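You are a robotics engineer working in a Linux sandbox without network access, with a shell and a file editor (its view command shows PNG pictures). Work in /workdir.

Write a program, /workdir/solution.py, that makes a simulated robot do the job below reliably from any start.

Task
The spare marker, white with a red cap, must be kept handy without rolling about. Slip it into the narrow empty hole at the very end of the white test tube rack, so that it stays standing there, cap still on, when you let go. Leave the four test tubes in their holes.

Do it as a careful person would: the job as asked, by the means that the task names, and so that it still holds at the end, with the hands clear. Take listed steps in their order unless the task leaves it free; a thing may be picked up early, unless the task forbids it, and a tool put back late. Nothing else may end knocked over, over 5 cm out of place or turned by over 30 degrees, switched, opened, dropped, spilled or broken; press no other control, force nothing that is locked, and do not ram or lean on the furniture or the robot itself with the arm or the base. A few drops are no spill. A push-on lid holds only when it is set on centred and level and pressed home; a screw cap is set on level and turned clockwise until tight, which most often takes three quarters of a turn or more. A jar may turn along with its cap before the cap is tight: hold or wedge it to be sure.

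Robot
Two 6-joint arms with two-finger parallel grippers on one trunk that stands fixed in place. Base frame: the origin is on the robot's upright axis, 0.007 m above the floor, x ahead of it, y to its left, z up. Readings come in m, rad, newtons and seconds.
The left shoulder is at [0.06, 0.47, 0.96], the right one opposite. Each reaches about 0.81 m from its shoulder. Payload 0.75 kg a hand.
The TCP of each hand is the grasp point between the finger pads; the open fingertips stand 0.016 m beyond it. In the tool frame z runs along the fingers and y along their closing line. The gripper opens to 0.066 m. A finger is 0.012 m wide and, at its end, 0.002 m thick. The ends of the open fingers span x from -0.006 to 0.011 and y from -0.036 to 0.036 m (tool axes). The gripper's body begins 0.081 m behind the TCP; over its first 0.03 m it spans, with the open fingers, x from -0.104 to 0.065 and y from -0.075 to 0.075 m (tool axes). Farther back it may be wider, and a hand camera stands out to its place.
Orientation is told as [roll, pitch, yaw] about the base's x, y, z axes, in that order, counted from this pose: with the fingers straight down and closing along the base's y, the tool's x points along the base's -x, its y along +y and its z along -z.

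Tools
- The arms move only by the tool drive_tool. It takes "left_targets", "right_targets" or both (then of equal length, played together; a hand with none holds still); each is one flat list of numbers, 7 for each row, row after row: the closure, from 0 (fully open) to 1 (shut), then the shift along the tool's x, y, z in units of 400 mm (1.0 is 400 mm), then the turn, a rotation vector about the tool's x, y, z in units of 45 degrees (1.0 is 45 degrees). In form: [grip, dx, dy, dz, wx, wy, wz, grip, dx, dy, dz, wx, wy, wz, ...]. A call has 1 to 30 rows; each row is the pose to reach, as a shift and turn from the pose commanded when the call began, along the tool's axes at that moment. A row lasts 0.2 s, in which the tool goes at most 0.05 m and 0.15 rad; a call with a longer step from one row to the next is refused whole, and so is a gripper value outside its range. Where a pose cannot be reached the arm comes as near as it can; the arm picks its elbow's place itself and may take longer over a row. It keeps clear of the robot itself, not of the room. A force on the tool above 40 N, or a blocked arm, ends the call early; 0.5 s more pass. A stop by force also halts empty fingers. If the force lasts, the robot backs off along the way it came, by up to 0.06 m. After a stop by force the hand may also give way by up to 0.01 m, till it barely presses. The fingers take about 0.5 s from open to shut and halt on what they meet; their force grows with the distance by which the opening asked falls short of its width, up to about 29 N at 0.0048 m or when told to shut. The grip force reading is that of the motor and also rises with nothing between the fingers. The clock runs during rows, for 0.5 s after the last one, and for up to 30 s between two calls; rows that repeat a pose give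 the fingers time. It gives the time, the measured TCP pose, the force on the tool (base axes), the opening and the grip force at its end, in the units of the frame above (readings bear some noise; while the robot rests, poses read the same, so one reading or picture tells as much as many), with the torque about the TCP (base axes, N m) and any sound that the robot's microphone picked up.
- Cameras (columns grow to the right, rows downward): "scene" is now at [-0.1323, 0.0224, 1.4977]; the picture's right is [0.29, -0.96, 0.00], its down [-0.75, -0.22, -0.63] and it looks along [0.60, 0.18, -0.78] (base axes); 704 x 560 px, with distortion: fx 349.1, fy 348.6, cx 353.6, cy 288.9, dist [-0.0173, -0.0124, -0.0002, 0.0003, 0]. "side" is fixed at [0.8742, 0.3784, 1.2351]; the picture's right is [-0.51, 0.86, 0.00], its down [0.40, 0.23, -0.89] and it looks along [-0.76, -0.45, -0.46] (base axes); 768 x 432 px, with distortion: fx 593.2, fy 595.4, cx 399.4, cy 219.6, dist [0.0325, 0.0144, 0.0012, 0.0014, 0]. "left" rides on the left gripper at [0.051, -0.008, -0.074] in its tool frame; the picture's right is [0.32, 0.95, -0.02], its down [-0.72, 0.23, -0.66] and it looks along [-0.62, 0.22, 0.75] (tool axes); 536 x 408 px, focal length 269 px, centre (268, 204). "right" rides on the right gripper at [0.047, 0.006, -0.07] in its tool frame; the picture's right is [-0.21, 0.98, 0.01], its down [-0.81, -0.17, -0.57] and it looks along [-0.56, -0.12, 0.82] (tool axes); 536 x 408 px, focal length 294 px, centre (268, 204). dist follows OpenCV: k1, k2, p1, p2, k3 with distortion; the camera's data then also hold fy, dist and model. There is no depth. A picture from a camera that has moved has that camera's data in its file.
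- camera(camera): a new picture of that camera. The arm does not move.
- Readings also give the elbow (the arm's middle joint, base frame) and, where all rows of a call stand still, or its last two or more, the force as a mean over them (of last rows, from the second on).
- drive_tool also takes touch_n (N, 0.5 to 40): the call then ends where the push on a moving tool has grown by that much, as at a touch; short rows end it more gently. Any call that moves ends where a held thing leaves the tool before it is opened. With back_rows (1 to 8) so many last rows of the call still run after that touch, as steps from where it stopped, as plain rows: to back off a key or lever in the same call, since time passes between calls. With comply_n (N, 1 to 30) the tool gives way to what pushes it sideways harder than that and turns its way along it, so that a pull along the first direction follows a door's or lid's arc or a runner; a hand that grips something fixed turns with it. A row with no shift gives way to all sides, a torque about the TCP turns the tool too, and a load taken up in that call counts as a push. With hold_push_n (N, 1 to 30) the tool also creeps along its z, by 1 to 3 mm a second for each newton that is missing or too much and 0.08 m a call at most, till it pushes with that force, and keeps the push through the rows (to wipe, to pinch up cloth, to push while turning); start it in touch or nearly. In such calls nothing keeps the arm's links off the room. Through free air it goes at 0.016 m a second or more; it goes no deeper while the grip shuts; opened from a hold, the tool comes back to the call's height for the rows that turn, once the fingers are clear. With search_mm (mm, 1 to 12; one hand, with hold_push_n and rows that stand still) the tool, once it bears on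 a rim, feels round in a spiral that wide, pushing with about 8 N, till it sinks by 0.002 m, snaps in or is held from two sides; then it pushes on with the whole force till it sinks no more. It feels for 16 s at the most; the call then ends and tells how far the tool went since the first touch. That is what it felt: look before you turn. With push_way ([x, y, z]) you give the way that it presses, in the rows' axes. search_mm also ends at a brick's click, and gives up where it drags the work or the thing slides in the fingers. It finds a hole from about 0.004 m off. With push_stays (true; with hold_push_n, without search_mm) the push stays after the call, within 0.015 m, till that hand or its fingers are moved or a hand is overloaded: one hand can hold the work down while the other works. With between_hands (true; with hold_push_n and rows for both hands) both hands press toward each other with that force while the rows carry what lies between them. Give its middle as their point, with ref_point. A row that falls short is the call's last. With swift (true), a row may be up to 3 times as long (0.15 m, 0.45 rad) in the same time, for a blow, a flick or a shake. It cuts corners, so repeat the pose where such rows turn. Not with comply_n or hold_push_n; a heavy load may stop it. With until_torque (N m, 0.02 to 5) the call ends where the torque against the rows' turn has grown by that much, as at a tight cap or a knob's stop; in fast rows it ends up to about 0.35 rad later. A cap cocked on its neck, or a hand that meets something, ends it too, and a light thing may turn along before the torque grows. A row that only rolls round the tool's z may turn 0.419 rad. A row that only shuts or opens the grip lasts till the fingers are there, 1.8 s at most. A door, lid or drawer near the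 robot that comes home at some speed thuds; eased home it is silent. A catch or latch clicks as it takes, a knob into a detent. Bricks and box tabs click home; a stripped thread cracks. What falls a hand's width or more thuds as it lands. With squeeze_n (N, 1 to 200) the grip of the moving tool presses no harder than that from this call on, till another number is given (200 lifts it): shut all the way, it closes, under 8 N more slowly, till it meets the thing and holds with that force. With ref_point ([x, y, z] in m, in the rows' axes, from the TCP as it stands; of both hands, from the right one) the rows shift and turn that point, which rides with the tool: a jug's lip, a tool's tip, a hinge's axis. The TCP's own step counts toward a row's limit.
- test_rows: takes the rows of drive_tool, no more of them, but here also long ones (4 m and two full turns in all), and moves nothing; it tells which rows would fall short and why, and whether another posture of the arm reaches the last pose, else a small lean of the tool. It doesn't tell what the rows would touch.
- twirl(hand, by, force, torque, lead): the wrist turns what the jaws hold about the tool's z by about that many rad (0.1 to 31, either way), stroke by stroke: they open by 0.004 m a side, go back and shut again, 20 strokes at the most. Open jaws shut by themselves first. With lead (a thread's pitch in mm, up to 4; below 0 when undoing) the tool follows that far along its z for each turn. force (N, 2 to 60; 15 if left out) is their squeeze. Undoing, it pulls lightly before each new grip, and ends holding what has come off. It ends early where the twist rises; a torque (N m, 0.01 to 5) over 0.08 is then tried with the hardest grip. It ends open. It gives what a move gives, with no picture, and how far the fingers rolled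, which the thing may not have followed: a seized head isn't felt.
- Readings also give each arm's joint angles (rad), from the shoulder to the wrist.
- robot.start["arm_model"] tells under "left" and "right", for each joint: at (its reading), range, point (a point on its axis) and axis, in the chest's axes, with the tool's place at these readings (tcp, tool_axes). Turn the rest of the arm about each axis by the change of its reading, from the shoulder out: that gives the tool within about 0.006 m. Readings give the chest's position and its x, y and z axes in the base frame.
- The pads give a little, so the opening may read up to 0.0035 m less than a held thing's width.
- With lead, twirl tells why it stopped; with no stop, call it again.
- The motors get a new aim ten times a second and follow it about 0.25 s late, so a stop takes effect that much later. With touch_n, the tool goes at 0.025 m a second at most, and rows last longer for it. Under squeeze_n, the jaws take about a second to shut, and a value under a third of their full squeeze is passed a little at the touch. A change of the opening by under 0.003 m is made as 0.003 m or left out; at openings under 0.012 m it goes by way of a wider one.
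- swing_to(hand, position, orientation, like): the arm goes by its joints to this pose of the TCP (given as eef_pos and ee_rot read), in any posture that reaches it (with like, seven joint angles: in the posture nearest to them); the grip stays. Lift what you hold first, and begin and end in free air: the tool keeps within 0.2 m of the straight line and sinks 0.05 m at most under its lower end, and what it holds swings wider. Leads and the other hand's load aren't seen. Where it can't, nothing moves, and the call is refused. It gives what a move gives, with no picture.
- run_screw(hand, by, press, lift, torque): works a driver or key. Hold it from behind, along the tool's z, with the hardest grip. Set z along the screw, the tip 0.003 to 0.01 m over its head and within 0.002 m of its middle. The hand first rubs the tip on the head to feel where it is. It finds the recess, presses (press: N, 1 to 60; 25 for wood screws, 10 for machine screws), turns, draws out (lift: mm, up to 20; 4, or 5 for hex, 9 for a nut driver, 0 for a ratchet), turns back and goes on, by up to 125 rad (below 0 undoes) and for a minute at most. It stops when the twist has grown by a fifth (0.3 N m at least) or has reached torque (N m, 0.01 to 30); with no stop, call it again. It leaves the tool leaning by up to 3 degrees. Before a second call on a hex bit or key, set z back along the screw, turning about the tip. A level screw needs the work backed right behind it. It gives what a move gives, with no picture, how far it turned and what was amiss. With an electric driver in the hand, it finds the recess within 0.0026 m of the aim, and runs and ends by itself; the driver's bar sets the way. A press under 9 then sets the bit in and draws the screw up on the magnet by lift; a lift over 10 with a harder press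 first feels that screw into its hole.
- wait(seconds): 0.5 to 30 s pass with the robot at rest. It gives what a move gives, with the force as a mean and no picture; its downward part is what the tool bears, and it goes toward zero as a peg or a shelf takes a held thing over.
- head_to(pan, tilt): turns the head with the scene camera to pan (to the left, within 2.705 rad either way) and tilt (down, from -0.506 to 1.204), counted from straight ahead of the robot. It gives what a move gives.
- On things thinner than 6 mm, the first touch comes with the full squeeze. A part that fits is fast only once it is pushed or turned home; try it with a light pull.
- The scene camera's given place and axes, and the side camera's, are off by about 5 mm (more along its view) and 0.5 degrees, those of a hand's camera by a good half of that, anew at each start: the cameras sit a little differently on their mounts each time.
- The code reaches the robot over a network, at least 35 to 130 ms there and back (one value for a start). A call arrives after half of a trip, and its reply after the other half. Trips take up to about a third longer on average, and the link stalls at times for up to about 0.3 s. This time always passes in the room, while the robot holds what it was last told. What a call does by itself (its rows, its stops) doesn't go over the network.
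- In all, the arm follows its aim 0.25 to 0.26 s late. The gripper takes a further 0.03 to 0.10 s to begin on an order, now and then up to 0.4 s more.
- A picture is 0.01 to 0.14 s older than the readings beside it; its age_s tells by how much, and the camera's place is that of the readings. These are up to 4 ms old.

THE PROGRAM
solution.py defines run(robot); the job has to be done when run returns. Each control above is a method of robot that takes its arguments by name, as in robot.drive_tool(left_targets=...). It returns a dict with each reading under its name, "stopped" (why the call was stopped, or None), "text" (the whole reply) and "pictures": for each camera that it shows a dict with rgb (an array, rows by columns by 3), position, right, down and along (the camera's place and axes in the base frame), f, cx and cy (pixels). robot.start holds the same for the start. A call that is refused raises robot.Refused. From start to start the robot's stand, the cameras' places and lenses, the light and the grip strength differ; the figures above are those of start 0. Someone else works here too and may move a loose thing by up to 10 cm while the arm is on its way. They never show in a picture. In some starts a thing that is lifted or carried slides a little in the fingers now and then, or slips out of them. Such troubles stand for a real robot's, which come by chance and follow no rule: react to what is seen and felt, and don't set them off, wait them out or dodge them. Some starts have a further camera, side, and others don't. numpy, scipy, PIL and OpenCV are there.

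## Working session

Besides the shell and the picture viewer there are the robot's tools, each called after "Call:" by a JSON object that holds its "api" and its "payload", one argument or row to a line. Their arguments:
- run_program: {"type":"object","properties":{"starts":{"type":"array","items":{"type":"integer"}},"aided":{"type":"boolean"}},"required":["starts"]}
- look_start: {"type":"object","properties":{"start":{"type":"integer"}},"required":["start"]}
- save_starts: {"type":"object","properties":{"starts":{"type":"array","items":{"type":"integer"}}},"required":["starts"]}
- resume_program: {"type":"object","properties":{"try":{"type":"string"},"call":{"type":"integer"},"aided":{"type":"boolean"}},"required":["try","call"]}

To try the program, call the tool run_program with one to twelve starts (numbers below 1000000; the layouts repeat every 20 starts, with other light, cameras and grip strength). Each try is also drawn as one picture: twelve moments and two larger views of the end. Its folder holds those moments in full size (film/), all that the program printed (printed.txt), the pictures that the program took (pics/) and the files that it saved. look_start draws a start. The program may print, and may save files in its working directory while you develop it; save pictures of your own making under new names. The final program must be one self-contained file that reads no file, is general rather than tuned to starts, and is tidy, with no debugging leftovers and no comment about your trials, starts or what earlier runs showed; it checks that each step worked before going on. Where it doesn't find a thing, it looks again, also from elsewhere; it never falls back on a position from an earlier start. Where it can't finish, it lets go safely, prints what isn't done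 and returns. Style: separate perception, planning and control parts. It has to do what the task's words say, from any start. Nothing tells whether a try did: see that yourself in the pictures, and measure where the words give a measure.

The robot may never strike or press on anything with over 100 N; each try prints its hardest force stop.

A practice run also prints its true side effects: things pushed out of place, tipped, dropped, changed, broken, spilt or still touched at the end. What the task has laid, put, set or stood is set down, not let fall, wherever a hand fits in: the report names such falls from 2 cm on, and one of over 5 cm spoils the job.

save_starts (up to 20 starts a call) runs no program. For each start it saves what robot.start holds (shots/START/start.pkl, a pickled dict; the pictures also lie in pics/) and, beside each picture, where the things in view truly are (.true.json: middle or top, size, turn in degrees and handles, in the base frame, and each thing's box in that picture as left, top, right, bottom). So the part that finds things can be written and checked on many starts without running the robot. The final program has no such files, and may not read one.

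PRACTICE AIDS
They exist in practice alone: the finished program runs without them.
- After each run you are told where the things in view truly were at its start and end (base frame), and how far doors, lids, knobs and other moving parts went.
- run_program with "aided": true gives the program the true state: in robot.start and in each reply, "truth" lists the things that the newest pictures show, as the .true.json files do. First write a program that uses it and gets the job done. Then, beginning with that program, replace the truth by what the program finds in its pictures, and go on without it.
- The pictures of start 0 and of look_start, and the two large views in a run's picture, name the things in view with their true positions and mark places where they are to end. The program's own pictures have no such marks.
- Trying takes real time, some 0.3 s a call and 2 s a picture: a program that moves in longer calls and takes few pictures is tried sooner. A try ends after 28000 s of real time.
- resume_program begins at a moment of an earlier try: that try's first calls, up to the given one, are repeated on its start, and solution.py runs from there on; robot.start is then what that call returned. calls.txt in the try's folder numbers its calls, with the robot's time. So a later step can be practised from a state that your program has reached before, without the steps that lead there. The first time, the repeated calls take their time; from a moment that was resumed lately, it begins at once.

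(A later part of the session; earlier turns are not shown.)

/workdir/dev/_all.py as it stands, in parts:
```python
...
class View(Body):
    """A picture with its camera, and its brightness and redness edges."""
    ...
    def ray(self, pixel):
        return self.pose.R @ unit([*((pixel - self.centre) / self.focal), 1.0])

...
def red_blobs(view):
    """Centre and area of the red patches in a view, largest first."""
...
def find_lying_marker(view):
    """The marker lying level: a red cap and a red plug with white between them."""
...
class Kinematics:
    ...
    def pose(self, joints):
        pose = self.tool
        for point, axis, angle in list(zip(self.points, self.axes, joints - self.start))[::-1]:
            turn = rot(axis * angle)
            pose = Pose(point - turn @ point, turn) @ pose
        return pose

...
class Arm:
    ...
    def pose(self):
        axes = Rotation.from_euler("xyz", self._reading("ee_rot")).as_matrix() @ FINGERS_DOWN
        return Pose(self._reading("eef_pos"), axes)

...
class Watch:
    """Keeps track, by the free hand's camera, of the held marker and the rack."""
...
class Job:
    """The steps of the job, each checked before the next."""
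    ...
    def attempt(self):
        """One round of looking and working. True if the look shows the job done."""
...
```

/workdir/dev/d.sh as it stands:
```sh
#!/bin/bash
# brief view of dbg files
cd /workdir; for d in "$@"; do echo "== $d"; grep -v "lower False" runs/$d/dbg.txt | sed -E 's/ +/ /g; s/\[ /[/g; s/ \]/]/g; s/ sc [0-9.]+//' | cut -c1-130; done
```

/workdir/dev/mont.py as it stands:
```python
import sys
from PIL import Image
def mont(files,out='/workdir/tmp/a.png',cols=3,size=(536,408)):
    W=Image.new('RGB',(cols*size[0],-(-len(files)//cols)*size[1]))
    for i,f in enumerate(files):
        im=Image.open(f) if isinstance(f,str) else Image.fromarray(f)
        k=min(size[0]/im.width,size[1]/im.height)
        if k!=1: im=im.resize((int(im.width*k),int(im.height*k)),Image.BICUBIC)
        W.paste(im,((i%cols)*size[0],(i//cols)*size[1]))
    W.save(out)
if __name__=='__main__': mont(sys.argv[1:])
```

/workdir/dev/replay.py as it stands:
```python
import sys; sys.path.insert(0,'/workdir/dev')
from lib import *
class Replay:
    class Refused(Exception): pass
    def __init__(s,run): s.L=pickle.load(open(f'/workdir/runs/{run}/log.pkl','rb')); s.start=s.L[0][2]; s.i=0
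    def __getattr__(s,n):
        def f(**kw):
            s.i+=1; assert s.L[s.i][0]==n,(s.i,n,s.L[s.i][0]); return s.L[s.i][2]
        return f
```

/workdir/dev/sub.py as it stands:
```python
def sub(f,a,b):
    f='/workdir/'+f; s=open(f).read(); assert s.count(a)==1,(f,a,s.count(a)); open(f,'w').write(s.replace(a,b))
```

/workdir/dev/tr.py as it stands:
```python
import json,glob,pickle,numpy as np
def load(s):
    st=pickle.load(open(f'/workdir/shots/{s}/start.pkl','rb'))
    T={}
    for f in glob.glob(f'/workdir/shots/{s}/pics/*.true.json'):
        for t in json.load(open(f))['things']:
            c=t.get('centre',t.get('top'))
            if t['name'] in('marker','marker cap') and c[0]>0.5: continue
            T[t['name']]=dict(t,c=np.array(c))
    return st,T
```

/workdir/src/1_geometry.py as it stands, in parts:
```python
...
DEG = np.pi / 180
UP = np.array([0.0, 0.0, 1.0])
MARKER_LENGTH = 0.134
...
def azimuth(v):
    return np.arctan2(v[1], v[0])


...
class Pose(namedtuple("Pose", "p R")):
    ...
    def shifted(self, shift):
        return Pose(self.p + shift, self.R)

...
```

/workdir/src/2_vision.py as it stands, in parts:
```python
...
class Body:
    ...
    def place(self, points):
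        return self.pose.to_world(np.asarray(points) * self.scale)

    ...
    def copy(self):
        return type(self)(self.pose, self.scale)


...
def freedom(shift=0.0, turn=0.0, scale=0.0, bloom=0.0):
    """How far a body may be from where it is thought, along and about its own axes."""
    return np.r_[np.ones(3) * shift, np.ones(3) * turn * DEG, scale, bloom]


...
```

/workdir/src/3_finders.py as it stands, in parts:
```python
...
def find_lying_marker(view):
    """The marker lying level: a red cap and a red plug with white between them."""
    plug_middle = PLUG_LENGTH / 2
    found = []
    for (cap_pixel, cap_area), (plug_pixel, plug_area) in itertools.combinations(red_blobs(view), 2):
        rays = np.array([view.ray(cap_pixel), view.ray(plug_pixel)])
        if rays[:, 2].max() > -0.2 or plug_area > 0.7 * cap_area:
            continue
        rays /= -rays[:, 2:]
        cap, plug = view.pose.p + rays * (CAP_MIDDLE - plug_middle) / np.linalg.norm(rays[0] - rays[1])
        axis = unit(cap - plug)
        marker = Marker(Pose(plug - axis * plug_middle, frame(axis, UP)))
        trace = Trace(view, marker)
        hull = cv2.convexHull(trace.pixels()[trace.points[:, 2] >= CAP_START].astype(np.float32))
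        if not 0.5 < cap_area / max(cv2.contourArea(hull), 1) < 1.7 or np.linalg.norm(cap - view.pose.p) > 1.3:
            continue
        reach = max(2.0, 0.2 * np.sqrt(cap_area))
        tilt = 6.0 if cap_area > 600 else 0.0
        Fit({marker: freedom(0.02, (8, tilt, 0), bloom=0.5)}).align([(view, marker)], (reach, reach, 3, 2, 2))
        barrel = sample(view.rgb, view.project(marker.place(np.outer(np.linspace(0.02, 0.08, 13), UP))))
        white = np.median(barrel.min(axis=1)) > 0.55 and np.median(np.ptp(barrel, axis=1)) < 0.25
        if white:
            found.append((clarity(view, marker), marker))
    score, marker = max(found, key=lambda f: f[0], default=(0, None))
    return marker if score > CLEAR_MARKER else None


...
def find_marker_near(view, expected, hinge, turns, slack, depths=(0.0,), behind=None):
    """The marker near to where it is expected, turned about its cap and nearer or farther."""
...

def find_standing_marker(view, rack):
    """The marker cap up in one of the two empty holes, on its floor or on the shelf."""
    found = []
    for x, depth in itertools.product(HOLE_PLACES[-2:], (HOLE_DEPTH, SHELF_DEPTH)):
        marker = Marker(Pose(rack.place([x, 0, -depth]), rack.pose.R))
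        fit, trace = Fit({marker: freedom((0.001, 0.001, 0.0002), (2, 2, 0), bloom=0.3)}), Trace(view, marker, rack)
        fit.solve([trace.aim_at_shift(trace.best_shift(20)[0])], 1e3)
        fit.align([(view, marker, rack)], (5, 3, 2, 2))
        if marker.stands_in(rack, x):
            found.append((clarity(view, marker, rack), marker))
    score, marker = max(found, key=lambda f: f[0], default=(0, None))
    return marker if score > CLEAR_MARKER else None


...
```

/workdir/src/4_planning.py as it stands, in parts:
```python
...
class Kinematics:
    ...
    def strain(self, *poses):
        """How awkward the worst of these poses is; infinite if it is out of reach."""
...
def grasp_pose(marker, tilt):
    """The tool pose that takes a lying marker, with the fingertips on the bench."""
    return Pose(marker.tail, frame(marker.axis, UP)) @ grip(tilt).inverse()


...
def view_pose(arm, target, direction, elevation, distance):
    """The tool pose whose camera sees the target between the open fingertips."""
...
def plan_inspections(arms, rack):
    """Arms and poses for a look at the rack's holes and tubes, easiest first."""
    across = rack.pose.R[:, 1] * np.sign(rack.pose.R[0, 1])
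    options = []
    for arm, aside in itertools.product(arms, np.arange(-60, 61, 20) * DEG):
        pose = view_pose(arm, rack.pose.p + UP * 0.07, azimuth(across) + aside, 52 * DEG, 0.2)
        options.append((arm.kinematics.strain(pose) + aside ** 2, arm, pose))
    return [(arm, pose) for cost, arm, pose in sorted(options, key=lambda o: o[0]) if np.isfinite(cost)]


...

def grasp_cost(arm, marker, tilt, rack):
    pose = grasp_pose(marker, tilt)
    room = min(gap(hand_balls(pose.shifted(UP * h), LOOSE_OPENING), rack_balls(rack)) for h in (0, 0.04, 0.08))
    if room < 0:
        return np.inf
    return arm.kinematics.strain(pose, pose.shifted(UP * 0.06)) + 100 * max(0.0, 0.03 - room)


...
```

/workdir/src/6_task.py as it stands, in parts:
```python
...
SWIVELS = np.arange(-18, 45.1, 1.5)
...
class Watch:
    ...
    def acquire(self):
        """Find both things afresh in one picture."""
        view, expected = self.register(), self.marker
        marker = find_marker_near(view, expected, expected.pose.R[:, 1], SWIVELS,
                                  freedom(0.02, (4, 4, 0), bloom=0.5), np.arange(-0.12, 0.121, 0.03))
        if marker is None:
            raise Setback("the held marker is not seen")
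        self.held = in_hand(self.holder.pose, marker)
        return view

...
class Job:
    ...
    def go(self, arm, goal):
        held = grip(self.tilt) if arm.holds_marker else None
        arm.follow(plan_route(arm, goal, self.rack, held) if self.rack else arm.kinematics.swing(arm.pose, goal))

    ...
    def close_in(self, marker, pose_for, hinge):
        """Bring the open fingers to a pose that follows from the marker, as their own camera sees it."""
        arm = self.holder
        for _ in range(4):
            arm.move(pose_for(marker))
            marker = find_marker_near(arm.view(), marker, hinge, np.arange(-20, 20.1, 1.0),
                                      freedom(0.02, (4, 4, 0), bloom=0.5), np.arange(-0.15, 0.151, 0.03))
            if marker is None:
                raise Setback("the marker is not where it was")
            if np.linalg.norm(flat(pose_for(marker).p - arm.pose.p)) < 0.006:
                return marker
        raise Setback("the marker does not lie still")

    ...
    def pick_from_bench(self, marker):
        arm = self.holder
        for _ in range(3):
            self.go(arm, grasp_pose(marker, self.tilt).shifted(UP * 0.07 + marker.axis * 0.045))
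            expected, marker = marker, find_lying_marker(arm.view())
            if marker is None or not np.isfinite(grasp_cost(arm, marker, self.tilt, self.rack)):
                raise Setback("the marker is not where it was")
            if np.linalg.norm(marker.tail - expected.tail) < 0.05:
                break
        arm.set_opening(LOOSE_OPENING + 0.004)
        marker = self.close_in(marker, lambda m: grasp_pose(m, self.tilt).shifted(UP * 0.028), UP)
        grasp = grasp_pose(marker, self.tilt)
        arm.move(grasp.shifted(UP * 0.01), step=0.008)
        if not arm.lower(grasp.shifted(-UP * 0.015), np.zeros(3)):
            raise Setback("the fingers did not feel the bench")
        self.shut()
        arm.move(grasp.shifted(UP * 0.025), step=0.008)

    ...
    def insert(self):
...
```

Call:
{"api": "run_program", "payload": {
  "starts": [0,4,9,11,13,18],
  "aided": true
}}

```text
start 0: the program ran to its end; ended at 111 s after 73 calls; force stops 0; side effects: none; picture: runs/009_start0/film.png
truly, at the start (base frame, m): marker middle [0.376, -0.014, 0.8], turned -91.0 degrees; sixth rack hole top [0.491, 0.123, 0.797], turned -87.0 degrees; marker cap middle [0.324, -0.013, 0.8], turned -91.0 degrees; test tube middle [0.488, 0.175, 0.872], turned -87.0 degrees; test tube middle [0.487, 0.201, 0.872], turned -87.0 degrees; test tube middle [0.485, 0.227, 0.872], turned -87.0 degrees; test tube middle [0.484, 0.253, 0.872], turned -87.0 degrees; test tube rack middle [0.488, 0.188, 0.83], turned -87.0 degrees; conical flask middle [0.63, 0.108, 0.865], turned -116.0 degrees; stirring rod middle [0.567, -0.275, 0.796], turned -87.0 degrees; conical flask middle [0.658, -0.128, 0.865], turned -121.0 degrees
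truly, at the end (base frame, m): marker middle [0.493, 0.122, 0.859], turned 31.0 degrees; sixth rack hole top [0.491, 0.123, 0.797], turned -87.0 degrees; test tube middle [0.484, 0.253, 0.872], turned -87.0 degrees; test tube middle [0.485, 0.227, 0.872], turned -87.0 degrees; test tube middle [0.487, 0.201, 0.872], turned -87.0 degrees; test tube middle [0.488, 0.175, 0.872], turned -87.0 degrees; marker cap middle [0.493, 0.122, 0.911], turned 31.0 degrees; test tube rack middle [0.488, 0.188, 0.83], turned -87.0 degrees; stirring rod middle [0.567, -0.275, 0.796], turned -87.0 degrees; lab beaker middle [0.646, 0.322, 0.84], turned -24.0 degrees; bottle cap middle [0.688, 0.456, 0.946], turned -79.0 degrees
truly, parts that move: right glassware cupboard door turns from 0 (shut) to 108 (open) degrees: 0 at the start, 0 to 0 on the way, 0 at the end; left glassware cupboard door turns from 0 (shut) to 108 (open) degrees: 0 at the start, 0 to 0 on the way, 0 at the end; dial turns from 0 (shut) to 355 (open) degrees: 0 at the start, 0 to 0 on the way, 0 at the end
The marker stands in the end hole of the rack.

start 4: the program ran to its end; ended at 111 s after 71 calls; force stops 0; side effects: none; picture: runs/009_start4/film.png
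truly, at the start (base frame, m): marker middle [0.374, 0.0, 0.817], turned -87.0 degrees; sixth rack hole top [0.485, 0.152, 0.814], turned -101.0 degrees; test tube middle [0.495, 0.203, 0.889], turned -101.0 degrees; test tube middle [0.5, 0.228, 0.889], turned -101.0 degrees; test tube middle [0.505, 0.254, 0.889], turned -101.0 degrees; test tube middle [0.51, 0.279, 0.889], turned -101.0 degrees; marker cap middle [0.322, -0.002, 0.817], turned -87.0 degrees; test tube rack middle [0.498, 0.215, 0.847], turned -101.0 degrees; lab beaker middle [0.623, 0.296, 0.857], turned -84.0 degrees; stirring rod middle [0.628, -0.236, 0.813], turned -78.0 degrees; conical flask middle [0.684, 0.147, 0.882], turned -129.0 degrees; conical flask middle [0.71, -0.096, 0.882], turned -139.0 degrees; bottle cap middle [0.662, 0.479, 0.963], turned -91.0 degrees; lab beaker middle [0.726, 0.323, 0.857], turned 37.0 degrees; sample bottle middle [0.662, 0.479, 0.889], turned -91.0 degrees; conical flask middle [0.725, 0.035, 0.882], turned -104.0 degrees
truly, at the end (base frame, m): marker middle [0.484, 0.149, 0.876], turned 7.0 degrees; sixth rack hole top [0.485, 0.151, 0.814], turned -101.0 degrees; test tube middle [0.51, 0.278, 0.889], turned -101.0 degrees; test tube middle [0.505, 0.253, 0.889], turned -101.0 degrees; test tube middle [0.5, 0.227, 0.889], turned -101.0 degrees; marker cap middle [0.484, 0.149, 0.929], turned 7.0 degrees; test tube middle [0.495, 0.202, 0.889], turned -101.0 degrees; test tube rack middle [0.498, 0.215, 0.847], turned -101.0 degrees; lab beaker middle [0.623, 0.296, 0.857], turned -84.0 degrees; bottle cap middle [0.662, 0.479, 0.963], turned -91.0 degrees; bottle cap middle [0.616, 0.584, 0.963], turned -95.0 degrees; stirring rod middle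 [0.628, -0.236, 0.813], turned -78.0 degrees; sample bottle middle [0.662, 0.479, 0.889], turned -91.0 degrees
truly, parts that move: right glassware cupboard door turns from 0 (shut) to 108 (open) degrees: 0 at the start, 0 to 0 on the way, 0 at the end; left glassware cupboard door turns from 0 (shut) to 108 (open) degrees: 0 at the start, 0 to 0 on the way, 0 at the end
The marker stands in the end hole of the rack.

start 9: the program ran to its end; ended at 106 s after 65 calls; force stops 0; side effects: none; picture: runs/009_start9/film.png
truly, at the start (base frame, m): marker middle [0.335, -0.023, 0.807], turned -86.0 degrees; sixth rack hole top [0.422, 0.123, 0.803], turned -100.0 degrees; test tube middle [0.446, 0.251, 0.878], turned -100.0 degrees; test tube middle [0.441, 0.226, 0.878], turned -100.0 degrees; test tube middle [0.436, 0.2, 0.878], turned -100.0 degrees; test tube middle [0.432, 0.175, 0.878], turned -100.0 degrees; marker cap middle [0.283, -0.027, 0.807], turned -86.0 degrees; test tube rack middle [0.434, 0.187, 0.837], turned -100.0 degrees; lab beaker middle [0.559, 0.271, 0.847], turned -57.0 degrees; stirring rod middle [0.53, -0.207, 0.803], turned -109.0 degrees; bottle cap middle [0.592, 0.472, 0.953], turned -126.0 degrees; conical flask middle [0.582, 0.077, 0.872], turned -122.0 degrees; sample bottle middle [0.592, 0.472, 0.878], turned -126.0 degrees; conical flask middle [0.654, -0.12, 0.872], turned -78.0 degrees; bottle cap middle [0.561, 0.567, 0.953], turned -93.0 degrees; lab beaker middle [0.656, 0.364, 0.847], turned 20.0 degrees
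truly, at the end (base frame, m): marker middle [0.423, 0.123, 0.866], turned 103.0 degrees; sixth rack hole top [0.422, 0.124, 0.803], turned -100.0 degrees; test tube middle [0.446, 0.251, 0.878], turned -100.0 degrees; test tube middle [0.441, 0.226, 0.878], turned -100.0 degrees; test tube middle [0.436, 0.2, 0.878], turned -100.0 degrees; test tube middle [0.432, 0.175, 0.878], turned -100.0 degrees; marker cap middle [0.423, 0.123, 0.918], turned 103.0 degrees; test tube rack middle [0.434, 0.187, 0.837], turned -100.0 degrees; lab beaker middle [0.559, 0.271, 0.847], turned -57.0 degrees; stirring rod middle [0.53, -0.207, 0.803], turned -109.0 degrees; sample bottle middle [0.592, 0.472, 0.878], turned -126.0 degrees; sample bottle middle [0.561, 0.567, 0.878], turned -93.0 degrees; lab beaker middle [0.656, 0.364, 0.847], turned 20.0 degrees; conical flask middle [0.582, 0.077, 0.872], turned -122.0 degrees
truly, parts that move: right glassware cupboard door turns from 0 (shut) to 108 (open) degrees: 0 at the start, 0 to 0 on the way, 0 at the end
The marker stands in the end hole of the rack.

start 11: the program ran to its end; ended at 144 s after 89 calls; force stops 0; side effects: none; picture: runs/009_start11/film.png
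truly, at the start (base frame, m): marker middle [0.329, -0.009, 0.807], turned -90.0 degrees; sixth rack hole top [0.436, 0.13, 0.804], turned -91.0 degrees; test tube middle [0.438, 0.208, 0.879], turned -91.0 degrees; test tube middle [0.439, 0.234, 0.879], turned -91.0 degrees; test tube middle [0.437, 0.182, 0.879], turned -91.0 degrees; test tube middle [0.439, 0.26, 0.879], turned -91.0 degrees; marker cap middle [0.277, -0.008, 0.807], turned -90.0 degrees; test tube rack middle [0.438, 0.195, 0.837], turned -91.0 degrees; stirring rod middle [0.497, -0.267, 0.803], turned -77.0 degrees; conical flask middle [0.581, 0.08, 0.872], turned -137.0 degrees; conical flask middle [0.646, -0.138, 0.872], turned -146.0 degrees; lab beaker middle [0.652, 0.179, 0.847], turned -101.0 degrees; conical flask middle [0.668, 0.008, 0.872], turned -24.0 degrees; bottle cap middle [0.626, 0.46, 0.953], turned -33.0 degrees; lab beaker middle [0.672, 0.299, 0.847], turned -76.0 degrees; sample bottle middle [0.626, 0.46, 0.879], turned -33.0 degrees
truly, at the end (base frame, m): marker middle [0.437, 0.128, 0.866], turned -27.0 degrees; sixth rack hole top [0.436, 0.129, 0.804], turned -91.0 degrees; test tube middle [0.439, 0.259, 0.879], turned -91.0 degrees; test tube middle [0.439, 0.233, 0.879], turned -91.0 degrees; test tube middle [0.438, 0.207, 0.879], turned -91.0 degrees; test tube middle [0.438, 0.181, 0.879], turned -91.0 degrees; marker cap middle [0.437, 0.128, 0.919], turned -27.0 degrees; test tube rack middle [0.438, 0.194, 0.837], turned -91.0 degrees; stirring rod middle [0.497, -0.267, 0.803], turned -77.0 degrees; bottle cap middle [0.602, 0.561, 0.953], turned -98.0 degrees; sample bottle middle [0.626, 0.46, 0.879], turned -33.0 degrees; distiller power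 switch middle [0.641, -0.483, 0.893], turned to -0.0 degrees (shut 0.0, open 50.0); dial middle [0.651, -0.349, 0.848], turned to 0.0 degrees (shut 0.0, open 355.0); sample bottle middle [0.602, 0.561, 0.879], turned -98.0 degrees; kitchen timer middle [0.651, -0.349, 0.817], turned -105.0 degrees
truly, parts that move: distiller power switch turns from 0 (shut) to 50 (open) degrees: -0 at the start, -0 to -0 on the way, -0 at the end; dial turns from 0 (shut) to 355 (open) degrees: 0 at the start, 0 to 0 on the way, 0 at the end; right glassware cupboard door turns from 0 (shut) to 108 (open) degrees: 0 at the start, 0 to 0 on the way, 0 at the end
Starting again: stopped in row 5 (left hand): the held thing left the tool; the commanded pose is now the measured one
The marker stands in the end hole of the rack.

start 13: the program ran to its end; ended at 106 s after 68 calls; force stops 0; side effects: none; picture: runs/009_start13/film.png
truly, at the start (base frame, m): marker middle [0.334, 0.005, 0.813], turned -85.0 degrees; sixth rack hole top [0.438, 0.141, 0.809], turned -93.0 degrees; marker cap middle [0.282, 0.0, 0.813], turned -85.0 degrees; test tube middle [0.441, 0.193, 0.884], turned -93.0 degrees; test tube middle [0.442, 0.219, 0.884], turned -93.0 degrees; test tube middle [0.443, 0.245, 0.884], turned -93.0 degrees; test tube middle [0.445, 0.271, 0.884], turned -93.0 degrees; test tube rack middle [0.441, 0.206, 0.843], turned -93.0 degrees; stirring rod middle [0.527, -0.226, 0.809], turned -65.0 degrees; lab beaker middle [0.557, 0.307, 0.853], turned -43.0 degrees; conical flask middle [0.617, -0.114, 0.878], turned -114.0 degrees; conical flask middle [0.667, -0.016, 0.878], turned -94.0 degrees; bottle cap middle [0.593, 0.499, 0.959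], turned -139.0 degrees
truly, at the end (base frame, m): marker middle [0.44, 0.138, 0.872], turned 17.0 degrees; sixth rack hole top [0.438, 0.141, 0.809], turned -93.0 degrees; test tube middle [0.445, 0.271, 0.884], turned -93.0 degrees; test tube middle [0.443, 0.245, 0.884], turned -93.0 degrees; test tube middle [0.442, 0.219, 0.884], turned -93.0 degrees; test tube middle [0.441, 0.193, 0.884], turned -93.0 degrees; marker cap middle [0.44, 0.138, 0.924], turned 17.0 degrees; test tube rack middle [0.441, 0.206, 0.843], turned -93.0 degrees; lab beaker middle [0.557, 0.307, 0.853], turned -43.0 degrees; bottle cap middle [0.593, 0.499, 0.959], turned -139.0 degrees; stirring rod middle [0.527, -0.226, 0.809], turned -65.0 degrees; bottle cap middle [0.55, 0.599, 0.959], turned -92.0 degrees; sample bottle middle [0.593, 0.499, 0.884], turned -139.0 degrees; sample bottle middle [0.55, 0.599, 0.884], turned -92.0 degrees; lab beaker middle [0.659, 0.389, 0.853], turned 35.0 degrees; distiller power switch middle [0.691, -0.436, 0.899], turned to -0.0 degrees (shut 0.0, open 50.0)
truly, parts that move: right glassware cupboard door turns from 0 (shut) to 108 (open) degrees: 0 at the start, 0 to 0 on the way, 0 at the end; left glassware cupboard door turns from 0 (shut) to 108 (open) degrees: 0 at the start, 0 to 0 on the way, 0 at the end; distiller power switch turns from 0 (shut) to 50 (open) degrees: -0 at the start, -0 to -0 on the way, -0 at the end
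The marker stands in the end hole of the rack.

start 18: the program ran to its end; ended at 220 s after 83 calls; force stops 0; side effects: none; picture: runs/009_start18/film.png
truly, at the start (base frame, m): marker middle [0.308, 0.015, 0.812], turned -87.0 degrees; sixth rack hole top [0.431, 0.167, 0.809], turned -69.0 degrees; test tube middle [0.385, 0.289, 0.884], turned -69.0 degrees; test tube middle [0.394, 0.264, 0.884], turned -69.0 degrees; test tube middle [0.403, 0.24, 0.884], turned -69.0 degrees; test tube middle [0.412, 0.216, 0.884], turned -69.0 degrees; marker cap middle [0.256, 0.012, 0.812], turned -87.0 degrees; test tube rack middle [0.408, 0.228, 0.842], turned -69.0 degrees; bottle cap middle [0.586, 0.491, 0.958], turned -113.0 degrees; conical flask middle [0.59, 0.023, 0.877], turned -19.0 degrees; lab beaker middle [0.634, 0.286, 0.852], turned -71.0 degrees; stirring rod middle [0.524, -0.247, 0.808], turned -80.0 degrees; conical flask middle [0.634, -0.089, 0.877], turned -87.0 degrees; sample bottle middle [0.586, 0.491, 0.884], turned -113.0 degrees; lab beaker middle [0.636, 0.399, 0.852], turned -25.0 degrees; bottle cap middle [0.544, 0.601, 0.958], turned -94.0 degrees
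truly, at the end (base frame, m): marker middle [0.308, 0.015, 0.812], turned -87.0 degrees; sixth rack hole top [0.431, 0.167, 0.809], turned -69.0 degrees; test tube middle [0.385, 0.289, 0.884], turned -69.0 degrees; test tube middle [0.394, 0.264, 0.884], turned -69.0 degrees; test tube middle [0.403, 0.24, 0.884], turned -69.0 degrees; test tube middle [0.412, 0.216, 0.884], turned -69.0 degrees; test tube rack middle [0.408, 0.228, 0.842], turned -69.0 degrees; bottle cap middle [0.586, 0.491, 0.958], turned -113.0 degrees; bottle cap middle [0.544, 0.601, 0.958], turned -94.0 degrees; sample bottle middle [0.586, 0.491, 0.884], turned -113.0 degrees; stirring rod middle [0.524, -0.247, 0.808], turned -80.0 degrees; marker cap middle [0.256, 0.012, 0.812], turned -87.0 degrees; lab beaker middle [0.634, 0.286, 0.852], turned -71.0 degrees; lab beaker middle [0.636, 0.399, 0.852], turned -25.0 degrees; sample bottle middle [0.544, 0.601, 0.884], turned -94.0 degrees; distiller power switch middle [0.649, -0.439, 0.898], turned to -0.0 degrees (shut 0.0, open 50.0)
truly, parts that move: distiller power switch turns from 0 (shut) to 50 (open) degrees: -0 at the start, -0 to -0 on the way, -0 at the end
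Starting again: the marker is not where it was
Starting again: the marker is not where it was
Starting again: the marker is not where it was
Starting again: the marker is not where it was
Starting again: the marker is not where it was
Starting again: the marker is not where it was
Starting again: the marker is not where it was
Starting again: the marker is not where it was
Starting again: the marker is not where it was
Not done: the marker is not seen standing in the end hole; the marker is not where it was
```

```bash
cd /workdir && dev/d.sh 009_start{0,4,11,13} | grep -v "inhand"; python3 - <<'E'
import sys; sys.path.insert(0,'/workdir/dev')
from lib import *
ims=[]
L=pickle.load(open(f'runs/009_start18/log.pkl','rb'))
c=[e for e in L if e[0]=='camera']
ims+=[list(e[2]['pictures'].values())[0]['rgb'] for e in c[1:3]]
L=pickle.load(open(f'runs/009_start4/log.pkl','rb'))
c=[e for e in L if e[0]=='camera']
ims+=[list(e[2]['pictures'].values())[0]['rgb'][::-1,::-1].copy() for e in (c[5],c[7],c[-3],c[-1])]
mont(ims)
E
```

```text
== 009_start0
[7] inspect cl 0.71 [0.8 0.9 0.9 0.8 0.1 0.1]
[12] holder left 25 cl 0.83
[19] lower True [-0.9 -0. 15.5] [-10.7 25.4 8.8]
[27] acquire [-3.4 -28.2 41.2] [1.4 2.5] cl 0.66 0.91 ERR [2.3 0.2 1.6] [-2. 1.8]
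[29] track [-3.7 0.9 20.3] [0.7 -0.3] cl 0.65 0.93 ERR [0. 0.2 1.8] [-1.4 1.]
[31] triangulate [-4.9 2.3 19.9] [2.3 -2.5] cl 0.67 0.95 ERR [1.5 -1.9 1.3] [0.4 -0.]
[37] track [-2.4 0.7 5.] [0.1 -0.1] cl 0.71 0.95 ERR [-0.4 -0.6 1.5] [-0. -1.2]
[39] track [-1.2 1.2 4.5] [-0. -0.1] cl 0.70 0.94 ERR [-1.4 -1. 1.] [-0. -0.1]
[44] track [-0.6 1.5 -9.7] [0.2 -0.3] cl 0.72 0.73 ERR [-1.6 -0.8 0.8] [1.3 -0.4]
[50] track [0.2 -0.5 -40.4] [0.2 0.4] cl 0.67 0.93 ERR [-0.6 -0.9 1.1] [0.2 0.4]
[55] track [-0.9 -0.1 -59.8] [0.2 0.1] cl 0.65 0.94 ERR [-0.8 -1. 1.7] [0.2 0.1]
[61] lower True [0.7 -0.3 4.2] [0.8 -2.4 4.8]
[62] track [1.6 0.7 -70.4] [0. -0.4] cl 0.70 0.92 ERR [0.5 -0.7 1.1] [0. -0.4]
[73] inspect cl 0.67 [0.6 0.9 0.9 0.8 0.1 0.2] [65.4 0.6 -71.] 0.83
== 009_start4
[7] inspect cl 0.66 [0.8 0.8 0.8 0.8 0.1 0.2]
[14] holder left 25 cl 0.84
[20] lower True [1.3 -1.2 18.3] [-1.6 1.1 11.8]
[28] acquire [21.4 -35.2 43.9] [-0.7 1.] cl 0.62 0.96 ERR [-2.1 4. 1.4] [-3.5 5.]
[30] track [-1.8 -3.9 18.8] [1.4 0.3] cl 0.59 0.88 ERR [-3.4 4. 1.3] [-2.4 3.1]
[32] triangulate [-2. -3.6 18.6] [3.3 -2.6] cl 0.67 0.97 ERR [-0.4 0.3 0.9] [-1.5 -0.]
[35] track [-0.1 -0.9 8.2] [-0.3 -0.1] cl 0.67 0.96 ERR [-1.6 -0.2 0.7] [-0.3 -0.1]
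[40] track [-1.3 -2.5 -11.9] [0. 1.] cl 0.76 0.95 ERR [-1.4 -0.5 0.6] [-1.1 0.8]
[47] track [-0.8 -0.2 -44.2] [-0. -0.2] cl 0.63 0.95 ERR [-3. 0.4 -0.7] [-1.1 -0.3]
[51] track [-1.2 0.3 -57.4] [-0. -0.2] cl 0.62 0.96 ERR [-2.4 1. 0.1] [-1.1 -0.4]
[59] lower True [1.2 -0.4 3.7] [-2.9 1.5 4.9]
[60] track [-0.8 0.9 -72.4] [-0.1 -0.5] cl 0.69 0.93 ERR [-4. 0.9 -0.9] [-0.1 -0.5]
[71] inspect cl 0.52 [0.8 0.8 0.8 0.8 0.1 0.2] [66.6 -0.7 -71.] 0.95
== 009_start11
[7] inspect cl 0.72 [0.8 0.8 0.8 0.8 0.1 0.3]
[12] holder left 25 cl 0.79
[19] lower True [1.2 0.4 13.1] [-0.4 1.6 10.4]
[22] STOPPED stopped in row 5 (left hand): the held thing left the tool; the commanded pose is now the measured one
[22] SETBACK stopped in row 5 (left hand): the held thing left the tool; the commanded pose is now the measured one
[29] inspect cl 0.71 [0.8 0.8 0.8 0.8 0.1 0.1]
[34] holder left 25 cl 0.81
[40] lower True [1.1 -1. 13.] [-0.6 -1.4 8.5]
[48] acquire [10.5 -40.9 44.2] [-1.8 0.2] cl 0.64 0.94 ERR [-1. -3. 1.7] [-1.8 0.2]
[50] track [0.7 2.5 19.6] [0. 0.3] cl 0.64 0.89 ERR [-1.1 -1.3 1.1] [-1.1 0.2]
[52] triangulate [-1.1 5. 18.3] [0.6 -0.4] cl 0.66 0.97 ERR [-2.2 0.4 -0.2] [-0.5 -0.5]
[56] track [-0.8 0. 6.5] [0.8 0.1] cl 0.75 0.96 ERR [-1.9 0.1 0.] [-0.3 0.1]
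[60] track [-1.6 -1.5 -12.2] [0.7 0.5] cl 0.77 0.96 ERR [-1.9 0. -0.7] [-1.5 0.4]
[67] track [-0.4 -0. -45.] [0.3 0.3] cl 0.74 0.93 ERR [-3.1 0.1 -1.5] [0.3 0.3]
[70] track [-3.2 -1.7 -58.] [0.7 0.6] cl 0.80 0.93 ERR [-2.5 -0. -1.5] [-0.4 0.5]
[77] lower True [1.1 0.4 1.8] [-2.6 7.1 5.5]
[78] track [-0.8 0.8 -72.9] [0.5 -0.5] cl 0.81 0.94 ERR [-3.2 -0.9 -1.4] [-0.6 0.5]
[89] inspect cl 0.67 [0.8 0.8 0.8 0.8 0.1 0.2] [65.7 0.5 -71.] 0.84
== 009_start13
[7] inspect cl 0.71 [0.8 0.8 0.8 0.8 0. 0.2]
[12] holder left 25 cl 0.82
[17] lower True [0.8 0.3 18.] [-7.6 22.6 8.1]
[25] acquire [13.4 -35.7 41.6] [-0.6 1.2] cl 0.71 0.94 ERR [-0.1 -1.1 1.1] [-0.6 1.2]
[27] track [-0.1 -0.4 21.2] [0.5 0.1] cl 0.68 0.92 ERR [0.4 -0.3 1.7] [-0.7 1.1]
[29] triangulate [-0.8 1.1 20.3] [1. -0.6] cl 0.69 0.96 ERR [0.3 0.4 0.8] [-0.2 0.4]
[32] track [-0.9 -0.4 7.5] [0.4 -0.1] cl 0.75 0.97 ERR [-0.5 0.4 -0.] [0.4 -0.1]
[37] track [-1.7 -0.1 -10.] [0.3 0.1] cl 0.77 0.88 ERR [-0.3 0.1 -0.5] [-0.7 0.1]
[44] track [-0. -0.4 -43.2] [0. 0.1] cl 0.79 0.94 ERR [-1. 0.6 -0.7] [0. 0.1]
[49] track [-0.3 -0.2 -60.1] [-0. 0.1] cl 0.78 0.94 ERR [-1.4 0.9 -0.6] [0. -1.]
[56] lower True [2.4 -0.9 3.3] [2.7 -2.1 5.]
[57] track [0.6 2.2 -72.2] [0.2 -0.9] cl 0.82 0.93 ERR [-2.1 0.1 -0.7] [0.2 0.2]
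[68] inspect cl 0.68 [0.8 0.8 0.8 0.8 0. 0.1] [65.5 0.4 -71.] 0.88
```

View /workdir/tmp/a.png

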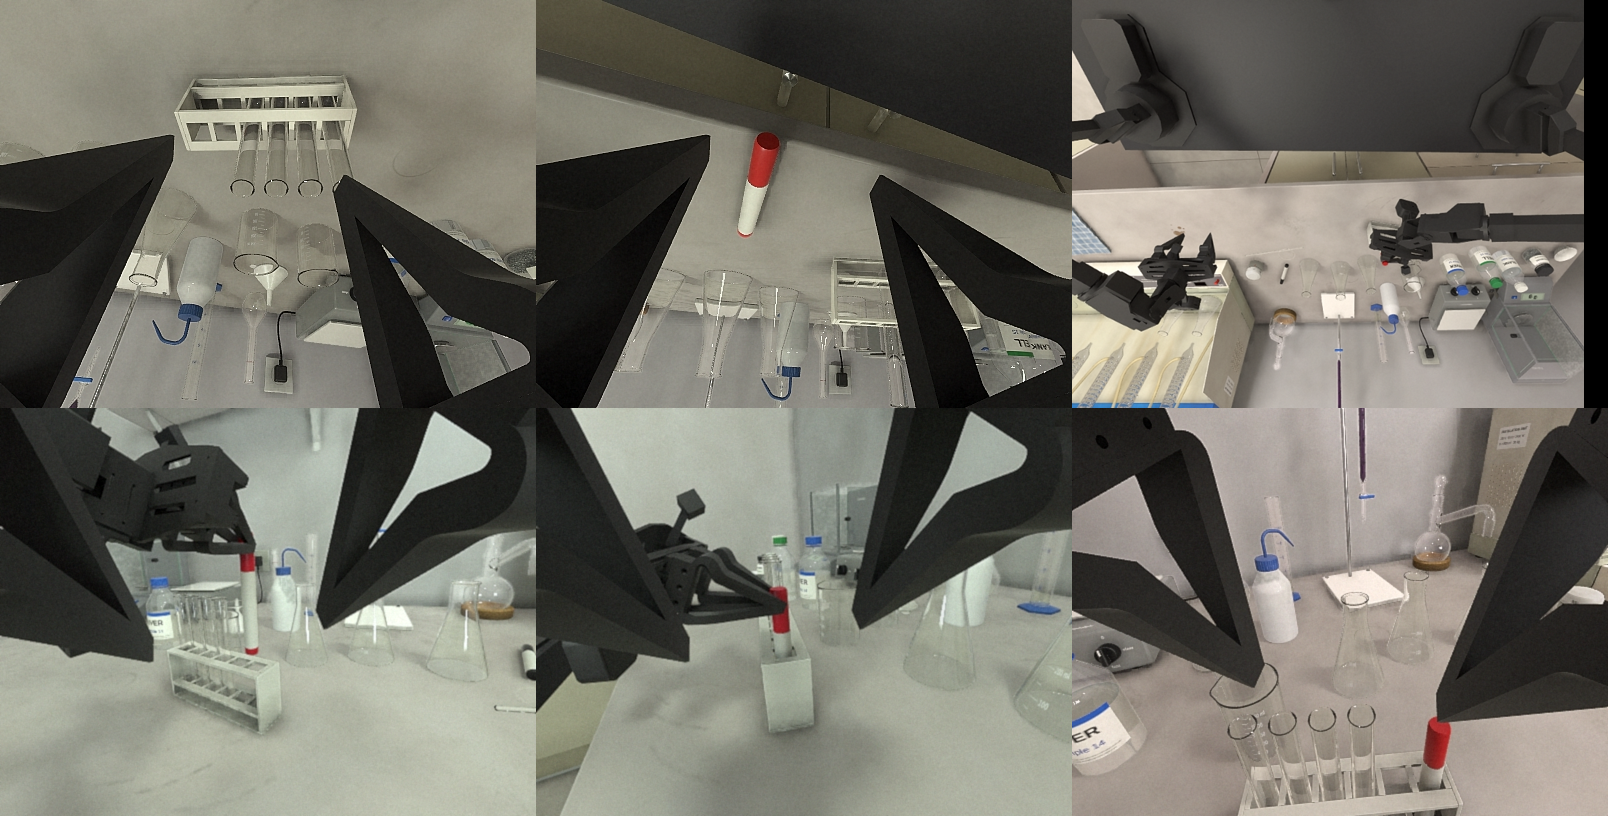

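```bash
cd /workdir && python3 - <<'E'
import sys; sys.path.insert(0,'/workdir/dev')
from replay import *
import _all
L=pickle.load(open(f'runs/009_start18/log.pkl','rb'))
c=[e for e in L if e[0]=='camera']
v=View(c[2][2]['pictures']['left']); print(red_blobs(v))
oc=_all.clarity
def cl(*a): r=oc(*a); print('clar',r); return r
_all.clarity=cl
m=find_lying_marker(v); print(m and (m.tail,m.axis))
_all.clarity=oc
rays=np.array([v.ray(b[0]) for b in red_blobs(v)[:2]]); print(rays)
for run in ('009_start4','009_start11','009_start13','009_start9','009_start0'):
    r=Replay(run); j=Job(r); ot=Watch.track; out=[]
    def tr(w,**k):
        o=ot(w,**k); out.append(np.round((w.rack.hole-j.rack.hole)@j.rack.pose.R*1e3,1)[:2]); return o
    Watch.track=tr
    j.attempt(); Watch.track=ot; print(run,*out)
E
```

```text
[(array([226.51, 159.23]), np.int64(1187)), (array([207.75, 234.82]), np.int64(40)), (array([108.94, 310.  ]), np.int64(18))]
None
[[ 0.81  0.07 -0.58]
 [ 0.94  0.06 -0.32]]
009_start4 [-0.4  0.3] [0.2 0.4] [0.3 0.3] [0.6 0.3] [0.5 0.3] [1.5 0.5]Traceback (most recent call last):
  File "<stdin>", line 18, in <module>
  File "/workdir/dev/_all.py", line 1298, in attempt
    self.insert()
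    ~~~~~~~~~~~^^
  File "/workdir/dev/_all.py", line 1268, in insert
    watch = self.bring_over_hole(approach)
  File "/workdir/dev/_all.py", line 1226, in bring_over_hole
    self.go(holder, waiting.shifted(-0.05 * heading(approach.azimuth)))
    ~~~~~~~^^^^^^^^^^^^^^^^^^^^^^^^^^^^^^^^^^^^^^^^^^^^^^^^^^^^^^^^^^^^
  File "/workdir/dev/_all.py", line 1102, in go
    arm.follow(plan_route(arm, goal, self.rack, held) if self.rack else arm.kinematics.swing(arm.pose, goal))
    ~~~~~~~~~~^^^^^^^^^^^^^^^^^^^^^^^^^^^^^^^^^^^^^^^^^^^^^^^^^^^^^^^^^^^^^^^^^^^^^^^^^^^^^^^^^^^^^^^^^^^^^^^
  File "/workdir/dev/_all.py", line 943, in follow
    self._drive(commands)
    ~~~~~~~~~~~^^^^^^^^^^
  File "/workdir/dev/_all.py", line 927, in _drive
    raise Setback(reply["stopped"] or f"the {self.name} arm fell short of its goal")
_all.Setback: stopped in row 5 (left hand): the held thing left the tool; the commanded pose is now the measured one
```

```bash
cd /workdir && python3 - <<'E'
import sys; sys.path.insert(0,'/workdir/dev')
from sub import sub
sub('src/4_planning.py','rack.pose.p + UP * 0.07, azimuth(across) + aside, 52 * DEG, 0.2)','rack.pose.p + UP * 0.04, azimuth(across) + aside, 53 * DEG, 0.235)')
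sub('src/3_finders.py','if not 0.5 < cap_area / max(cv2.contourArea(hull), 1) < 1.7 or','if not 0.3 < cap_area / max(cv2.contourArea(hull), 1) < 2 or')
sub('src/4_planning.py','''def grasp_cost(''','''def plan_first_look(arm, marker):
    """The tool pose that shows the whole lying marker, from over its cap end."""
    middle = marker.place(UP * MARKER_LENGTH * 0.6)
    poses = [view_pose(arm, middle, azimuth(-marker.axis), elevation * DEG, distance)
             for elevation, distance in ((55, 0.185), (50, 0.17), (62, 0.17), (42, 0.18))]
    return min(poses, key=lambda pose: max(arm.kinematics.strain(pose), 2.0))


def grasp_cost(''')
sub('src/6_task.py','''            self.go(arm, grasp_pose(marker, self.tilt).shifted(UP * 0.07 + marker.axis * 0.045))
            expected, marker = marker, find_lying_marker(arm.view())
''','''            self.go(arm, plan_first_look(arm, marker))
            view = arm.view()
            expected, marker = marker, find_lying_marker(view) or find_marker_again(view, marker, UP)
''')
sub('src/6_task.py','''find_marker_near(arm.view(), marker, hinge, np.arange(-20, 20.1, 1.0),
                                      freedom(0.02, (4, 4, 0), bloom=0.5), np.arange(-0.15, 0.151, 0.03))''','find_marker_again(arm.view(), marker, hinge)')
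sub('src/6_task.py','''find_marker_near(view, expected, expected.pose.R[:, 1], SWIVELS,
                                  freedom(0.02, (4, 4, 0), bloom=0.5), np.arange(-0.12, 0.121, 0.03))''','find_marker_again(view, expected, expected.pose.R[:, 1], SWIVELS)')
sub('src/3_finders.py','''def find_standing_marker(''','''def find_marker_again(view, expected, hinge, turns=range(-20, 21)):
    """The marker in a view from a new place, where the readings leave its pose unsure."""
    slack = freedom(0.02, (4, 4, 0), bloom=0.5)
    return find_marker_near(view, expected, hinge, turns, slack, np.arange(-0.15, 0.151, 0.03))


def find_standing_marker(''')
E
dev/build.sh; cat dev/t3.py | head -30; cd dev; python3 t3.py 2>&1 | tail -26 | cut -c1-120
```

```text
from lib import *
import _all
D=[]
for s in list(range(20))+[20,41,62,1003,50004]:
    st,T=load(s); m0=true_marker(T); r0=true_rack(T); line=f'{s}'
    for c in('scene','right','side'):
        v=View(st['pictures'][c]); m=find_lying_marker(v)
        if m is None: line+=f' | {c} -'; continue
        line+=f' | {c} {clarity(v,m):.2f}'
        if c=='scene':
            t=time.time(); r=find_rack_on_bench(v,m.tail[2]-MARKER_RADIUS)
            line+=f' {((m.tail-m0.tail)*1e3).round()} {angle_between(m.axis,m0.axis)/DEG:.0f}'
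            line+=' rack '+('NONE' if r is None else f'{clarity(v,r):.2f} {((r.pose.p-r0.pose.p)*1e3).round()} {rotvec(r.pose.R@r0.pose.R.T)[2]/DEG:.0f} t{time.time()-t:.0f}')
        elif clarity(v,m)>.85: D.append((v,m))
    k=[k for k in pickle.load(open('keep.pkl','rb')) if k[:2]==(s,'left')][0]
    print(line,tube_signs(View(st['pictures']['left']),Rack(Pose(*k[2:]))))
P=dict(pl=.0075,pr=.0073,cs=.095,cr=.0078)
def ev(P):
    Marker.red_parts=((0.,P['pl'],P['pr']),(P['cs'],MARKER_LENGTH,P['cr'])); o=[];b=[]
    for v,m in D:
        m=m.copy(); Fit({m:freedom(.02,(5,5,0),bloom=.5)}).align([(v,m)],(2,2)); t=Trace(v,m).aim_at_edges(2); o.append(np.mean(t.weights*np.exp(-(t.misses()/.4)**2))); b.append(m.bloom)
    return np.mean(o),np.mean(b)
for k,vals in[('pl',[6.5,7,7.5,8,8.5]),('pr',[6.8,7,7.2,7.4,7.6,7.8]),('cs',[94.5,95,95.5,96,96.5]),('cr',[7.4,7.6,7.8,8,8.2]),('pl',[6.5,7,7.5,8,8.5]),('pr',[6.8,7,7.2,7.4,7.6,7.8])]:
    res=[ev(dict(P,**{k:v/1e3})) for v in vals]; print(k,' '.join(f'{v}:{a:.3f}({b:.2f})' for v,(a,b) in zip(vals,res))); P[k]=vals[int(np.argmax([r[0] for r in res]))]/1e3
16 | scene 0.90 [  1.  -4. -12.] 1 rack 0.73 [ -4.  -2. -10.] 1 t4 | right - | side 0.92 [0.99 0.98 1.   1.   0.15 0.13]
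17 | scene 0.89 [-2.  3.  8.] 0 rack 0.71 [-4.  2.  8.] 1 t4 | right 0.98 | side 0.95 [0.87 0.85 0.8  0.82 0.08 0.21]
18 | scene 0.91 [ -6.   2. -19.] 0 rack 0.69 [-10.   3. -12.] -2 t4 | right 0.98 | side 0.97 [0.92 0.96 0.95 0.84 0.24 0
19 | scene 0.91 [1. 3. 5.] 0 rack 0.77 [2. 2. 8.] -1 t4 | right - | side 0.91 [0.49 0.74 0.95 0.84 0.04 0.23]
20 | scene 0.89 [1. 1. 8.] 0 rack 0.73 [5. 1. 4.] 0 t4 | right - | side - [0.7  0.73 0.72 0.77 0.13 0.13]
41 | scene 0.89 [-1.  1.  2.] 0 rack 0.69 [-0.  1.  1.] 1 t4 | right 0.91 | side 0.95 [0.83 0.8  0.81 0.79 0.25 0.2 ]
62 | scene 0.90 [-3.  3.  6.] 0 rack 0.71 [-3.  3.  5.] -1 t4 | right 0.97 | side 0.97 [0.85 0.84 0.84 0.28 0.24 0.22]
1003 | scene 0.90 [12.  6. -7.] 1 rack 0.73 [11.  6. -7.] -0 t4 | right 0.68 | side 0.94 [0.7  0.71 0.68 0.75 0.04 0.17]
50004 | scene 0.85 [ 2.  5. 22.] 0 rack 0.75 [10.  5. 11.] -0 t5 | right 0.94 | side 0.96 [0.77 0.8  0.83 0.76 0.08 0.26
Traceback (most recent call last):
  File "/workdir/dev/t3.py", line 24, in <module>
    res=[ev(dict(P,**{k:v/1e3})) for v in vals]; print(k,' '.join(f'{v}:{a:.3f}({b:.2f})' for v,(a,b) in zip(vals,res)))
         ~~^^^^^^^^^^^^^^^^^^^^^
  File "/workdir/dev/t3.py", line 21, in ev
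    m=m.copy(); Fit({m:freedom(.02,(5,5,0),bloom=.5)}).align([(v,m)],(2,2)); t=Trace(v,m).aim_at_edges(2); o.append(np.m
                ~~~~~~~~~~~~~~~~~~~~~~~~~~~~~~~~~~~~~~~~~~~~^^^^^^^^^^^^^^^
  File "/workdir/dev/_all.py", line 434, in align
    self.solve([Trace(*sight).aim_at_edges(reach) for sight in sights], 0.6 * reach)
                ~~~~~^^^^^^^^
  File "/workdir/dev/_all.py", line 328, in __init__
    self.points, self.directions = body.outline(view.pose.p)
                                   ~~~~~~~~~~~~^^^^^^^^^^^^^
  File "/workdir/dev/_all.py", line 310, in outline
    for low, high in self.red_parts:
        ^^^^^^^^^
ValueError: too many values to unpack (expected 2)
```

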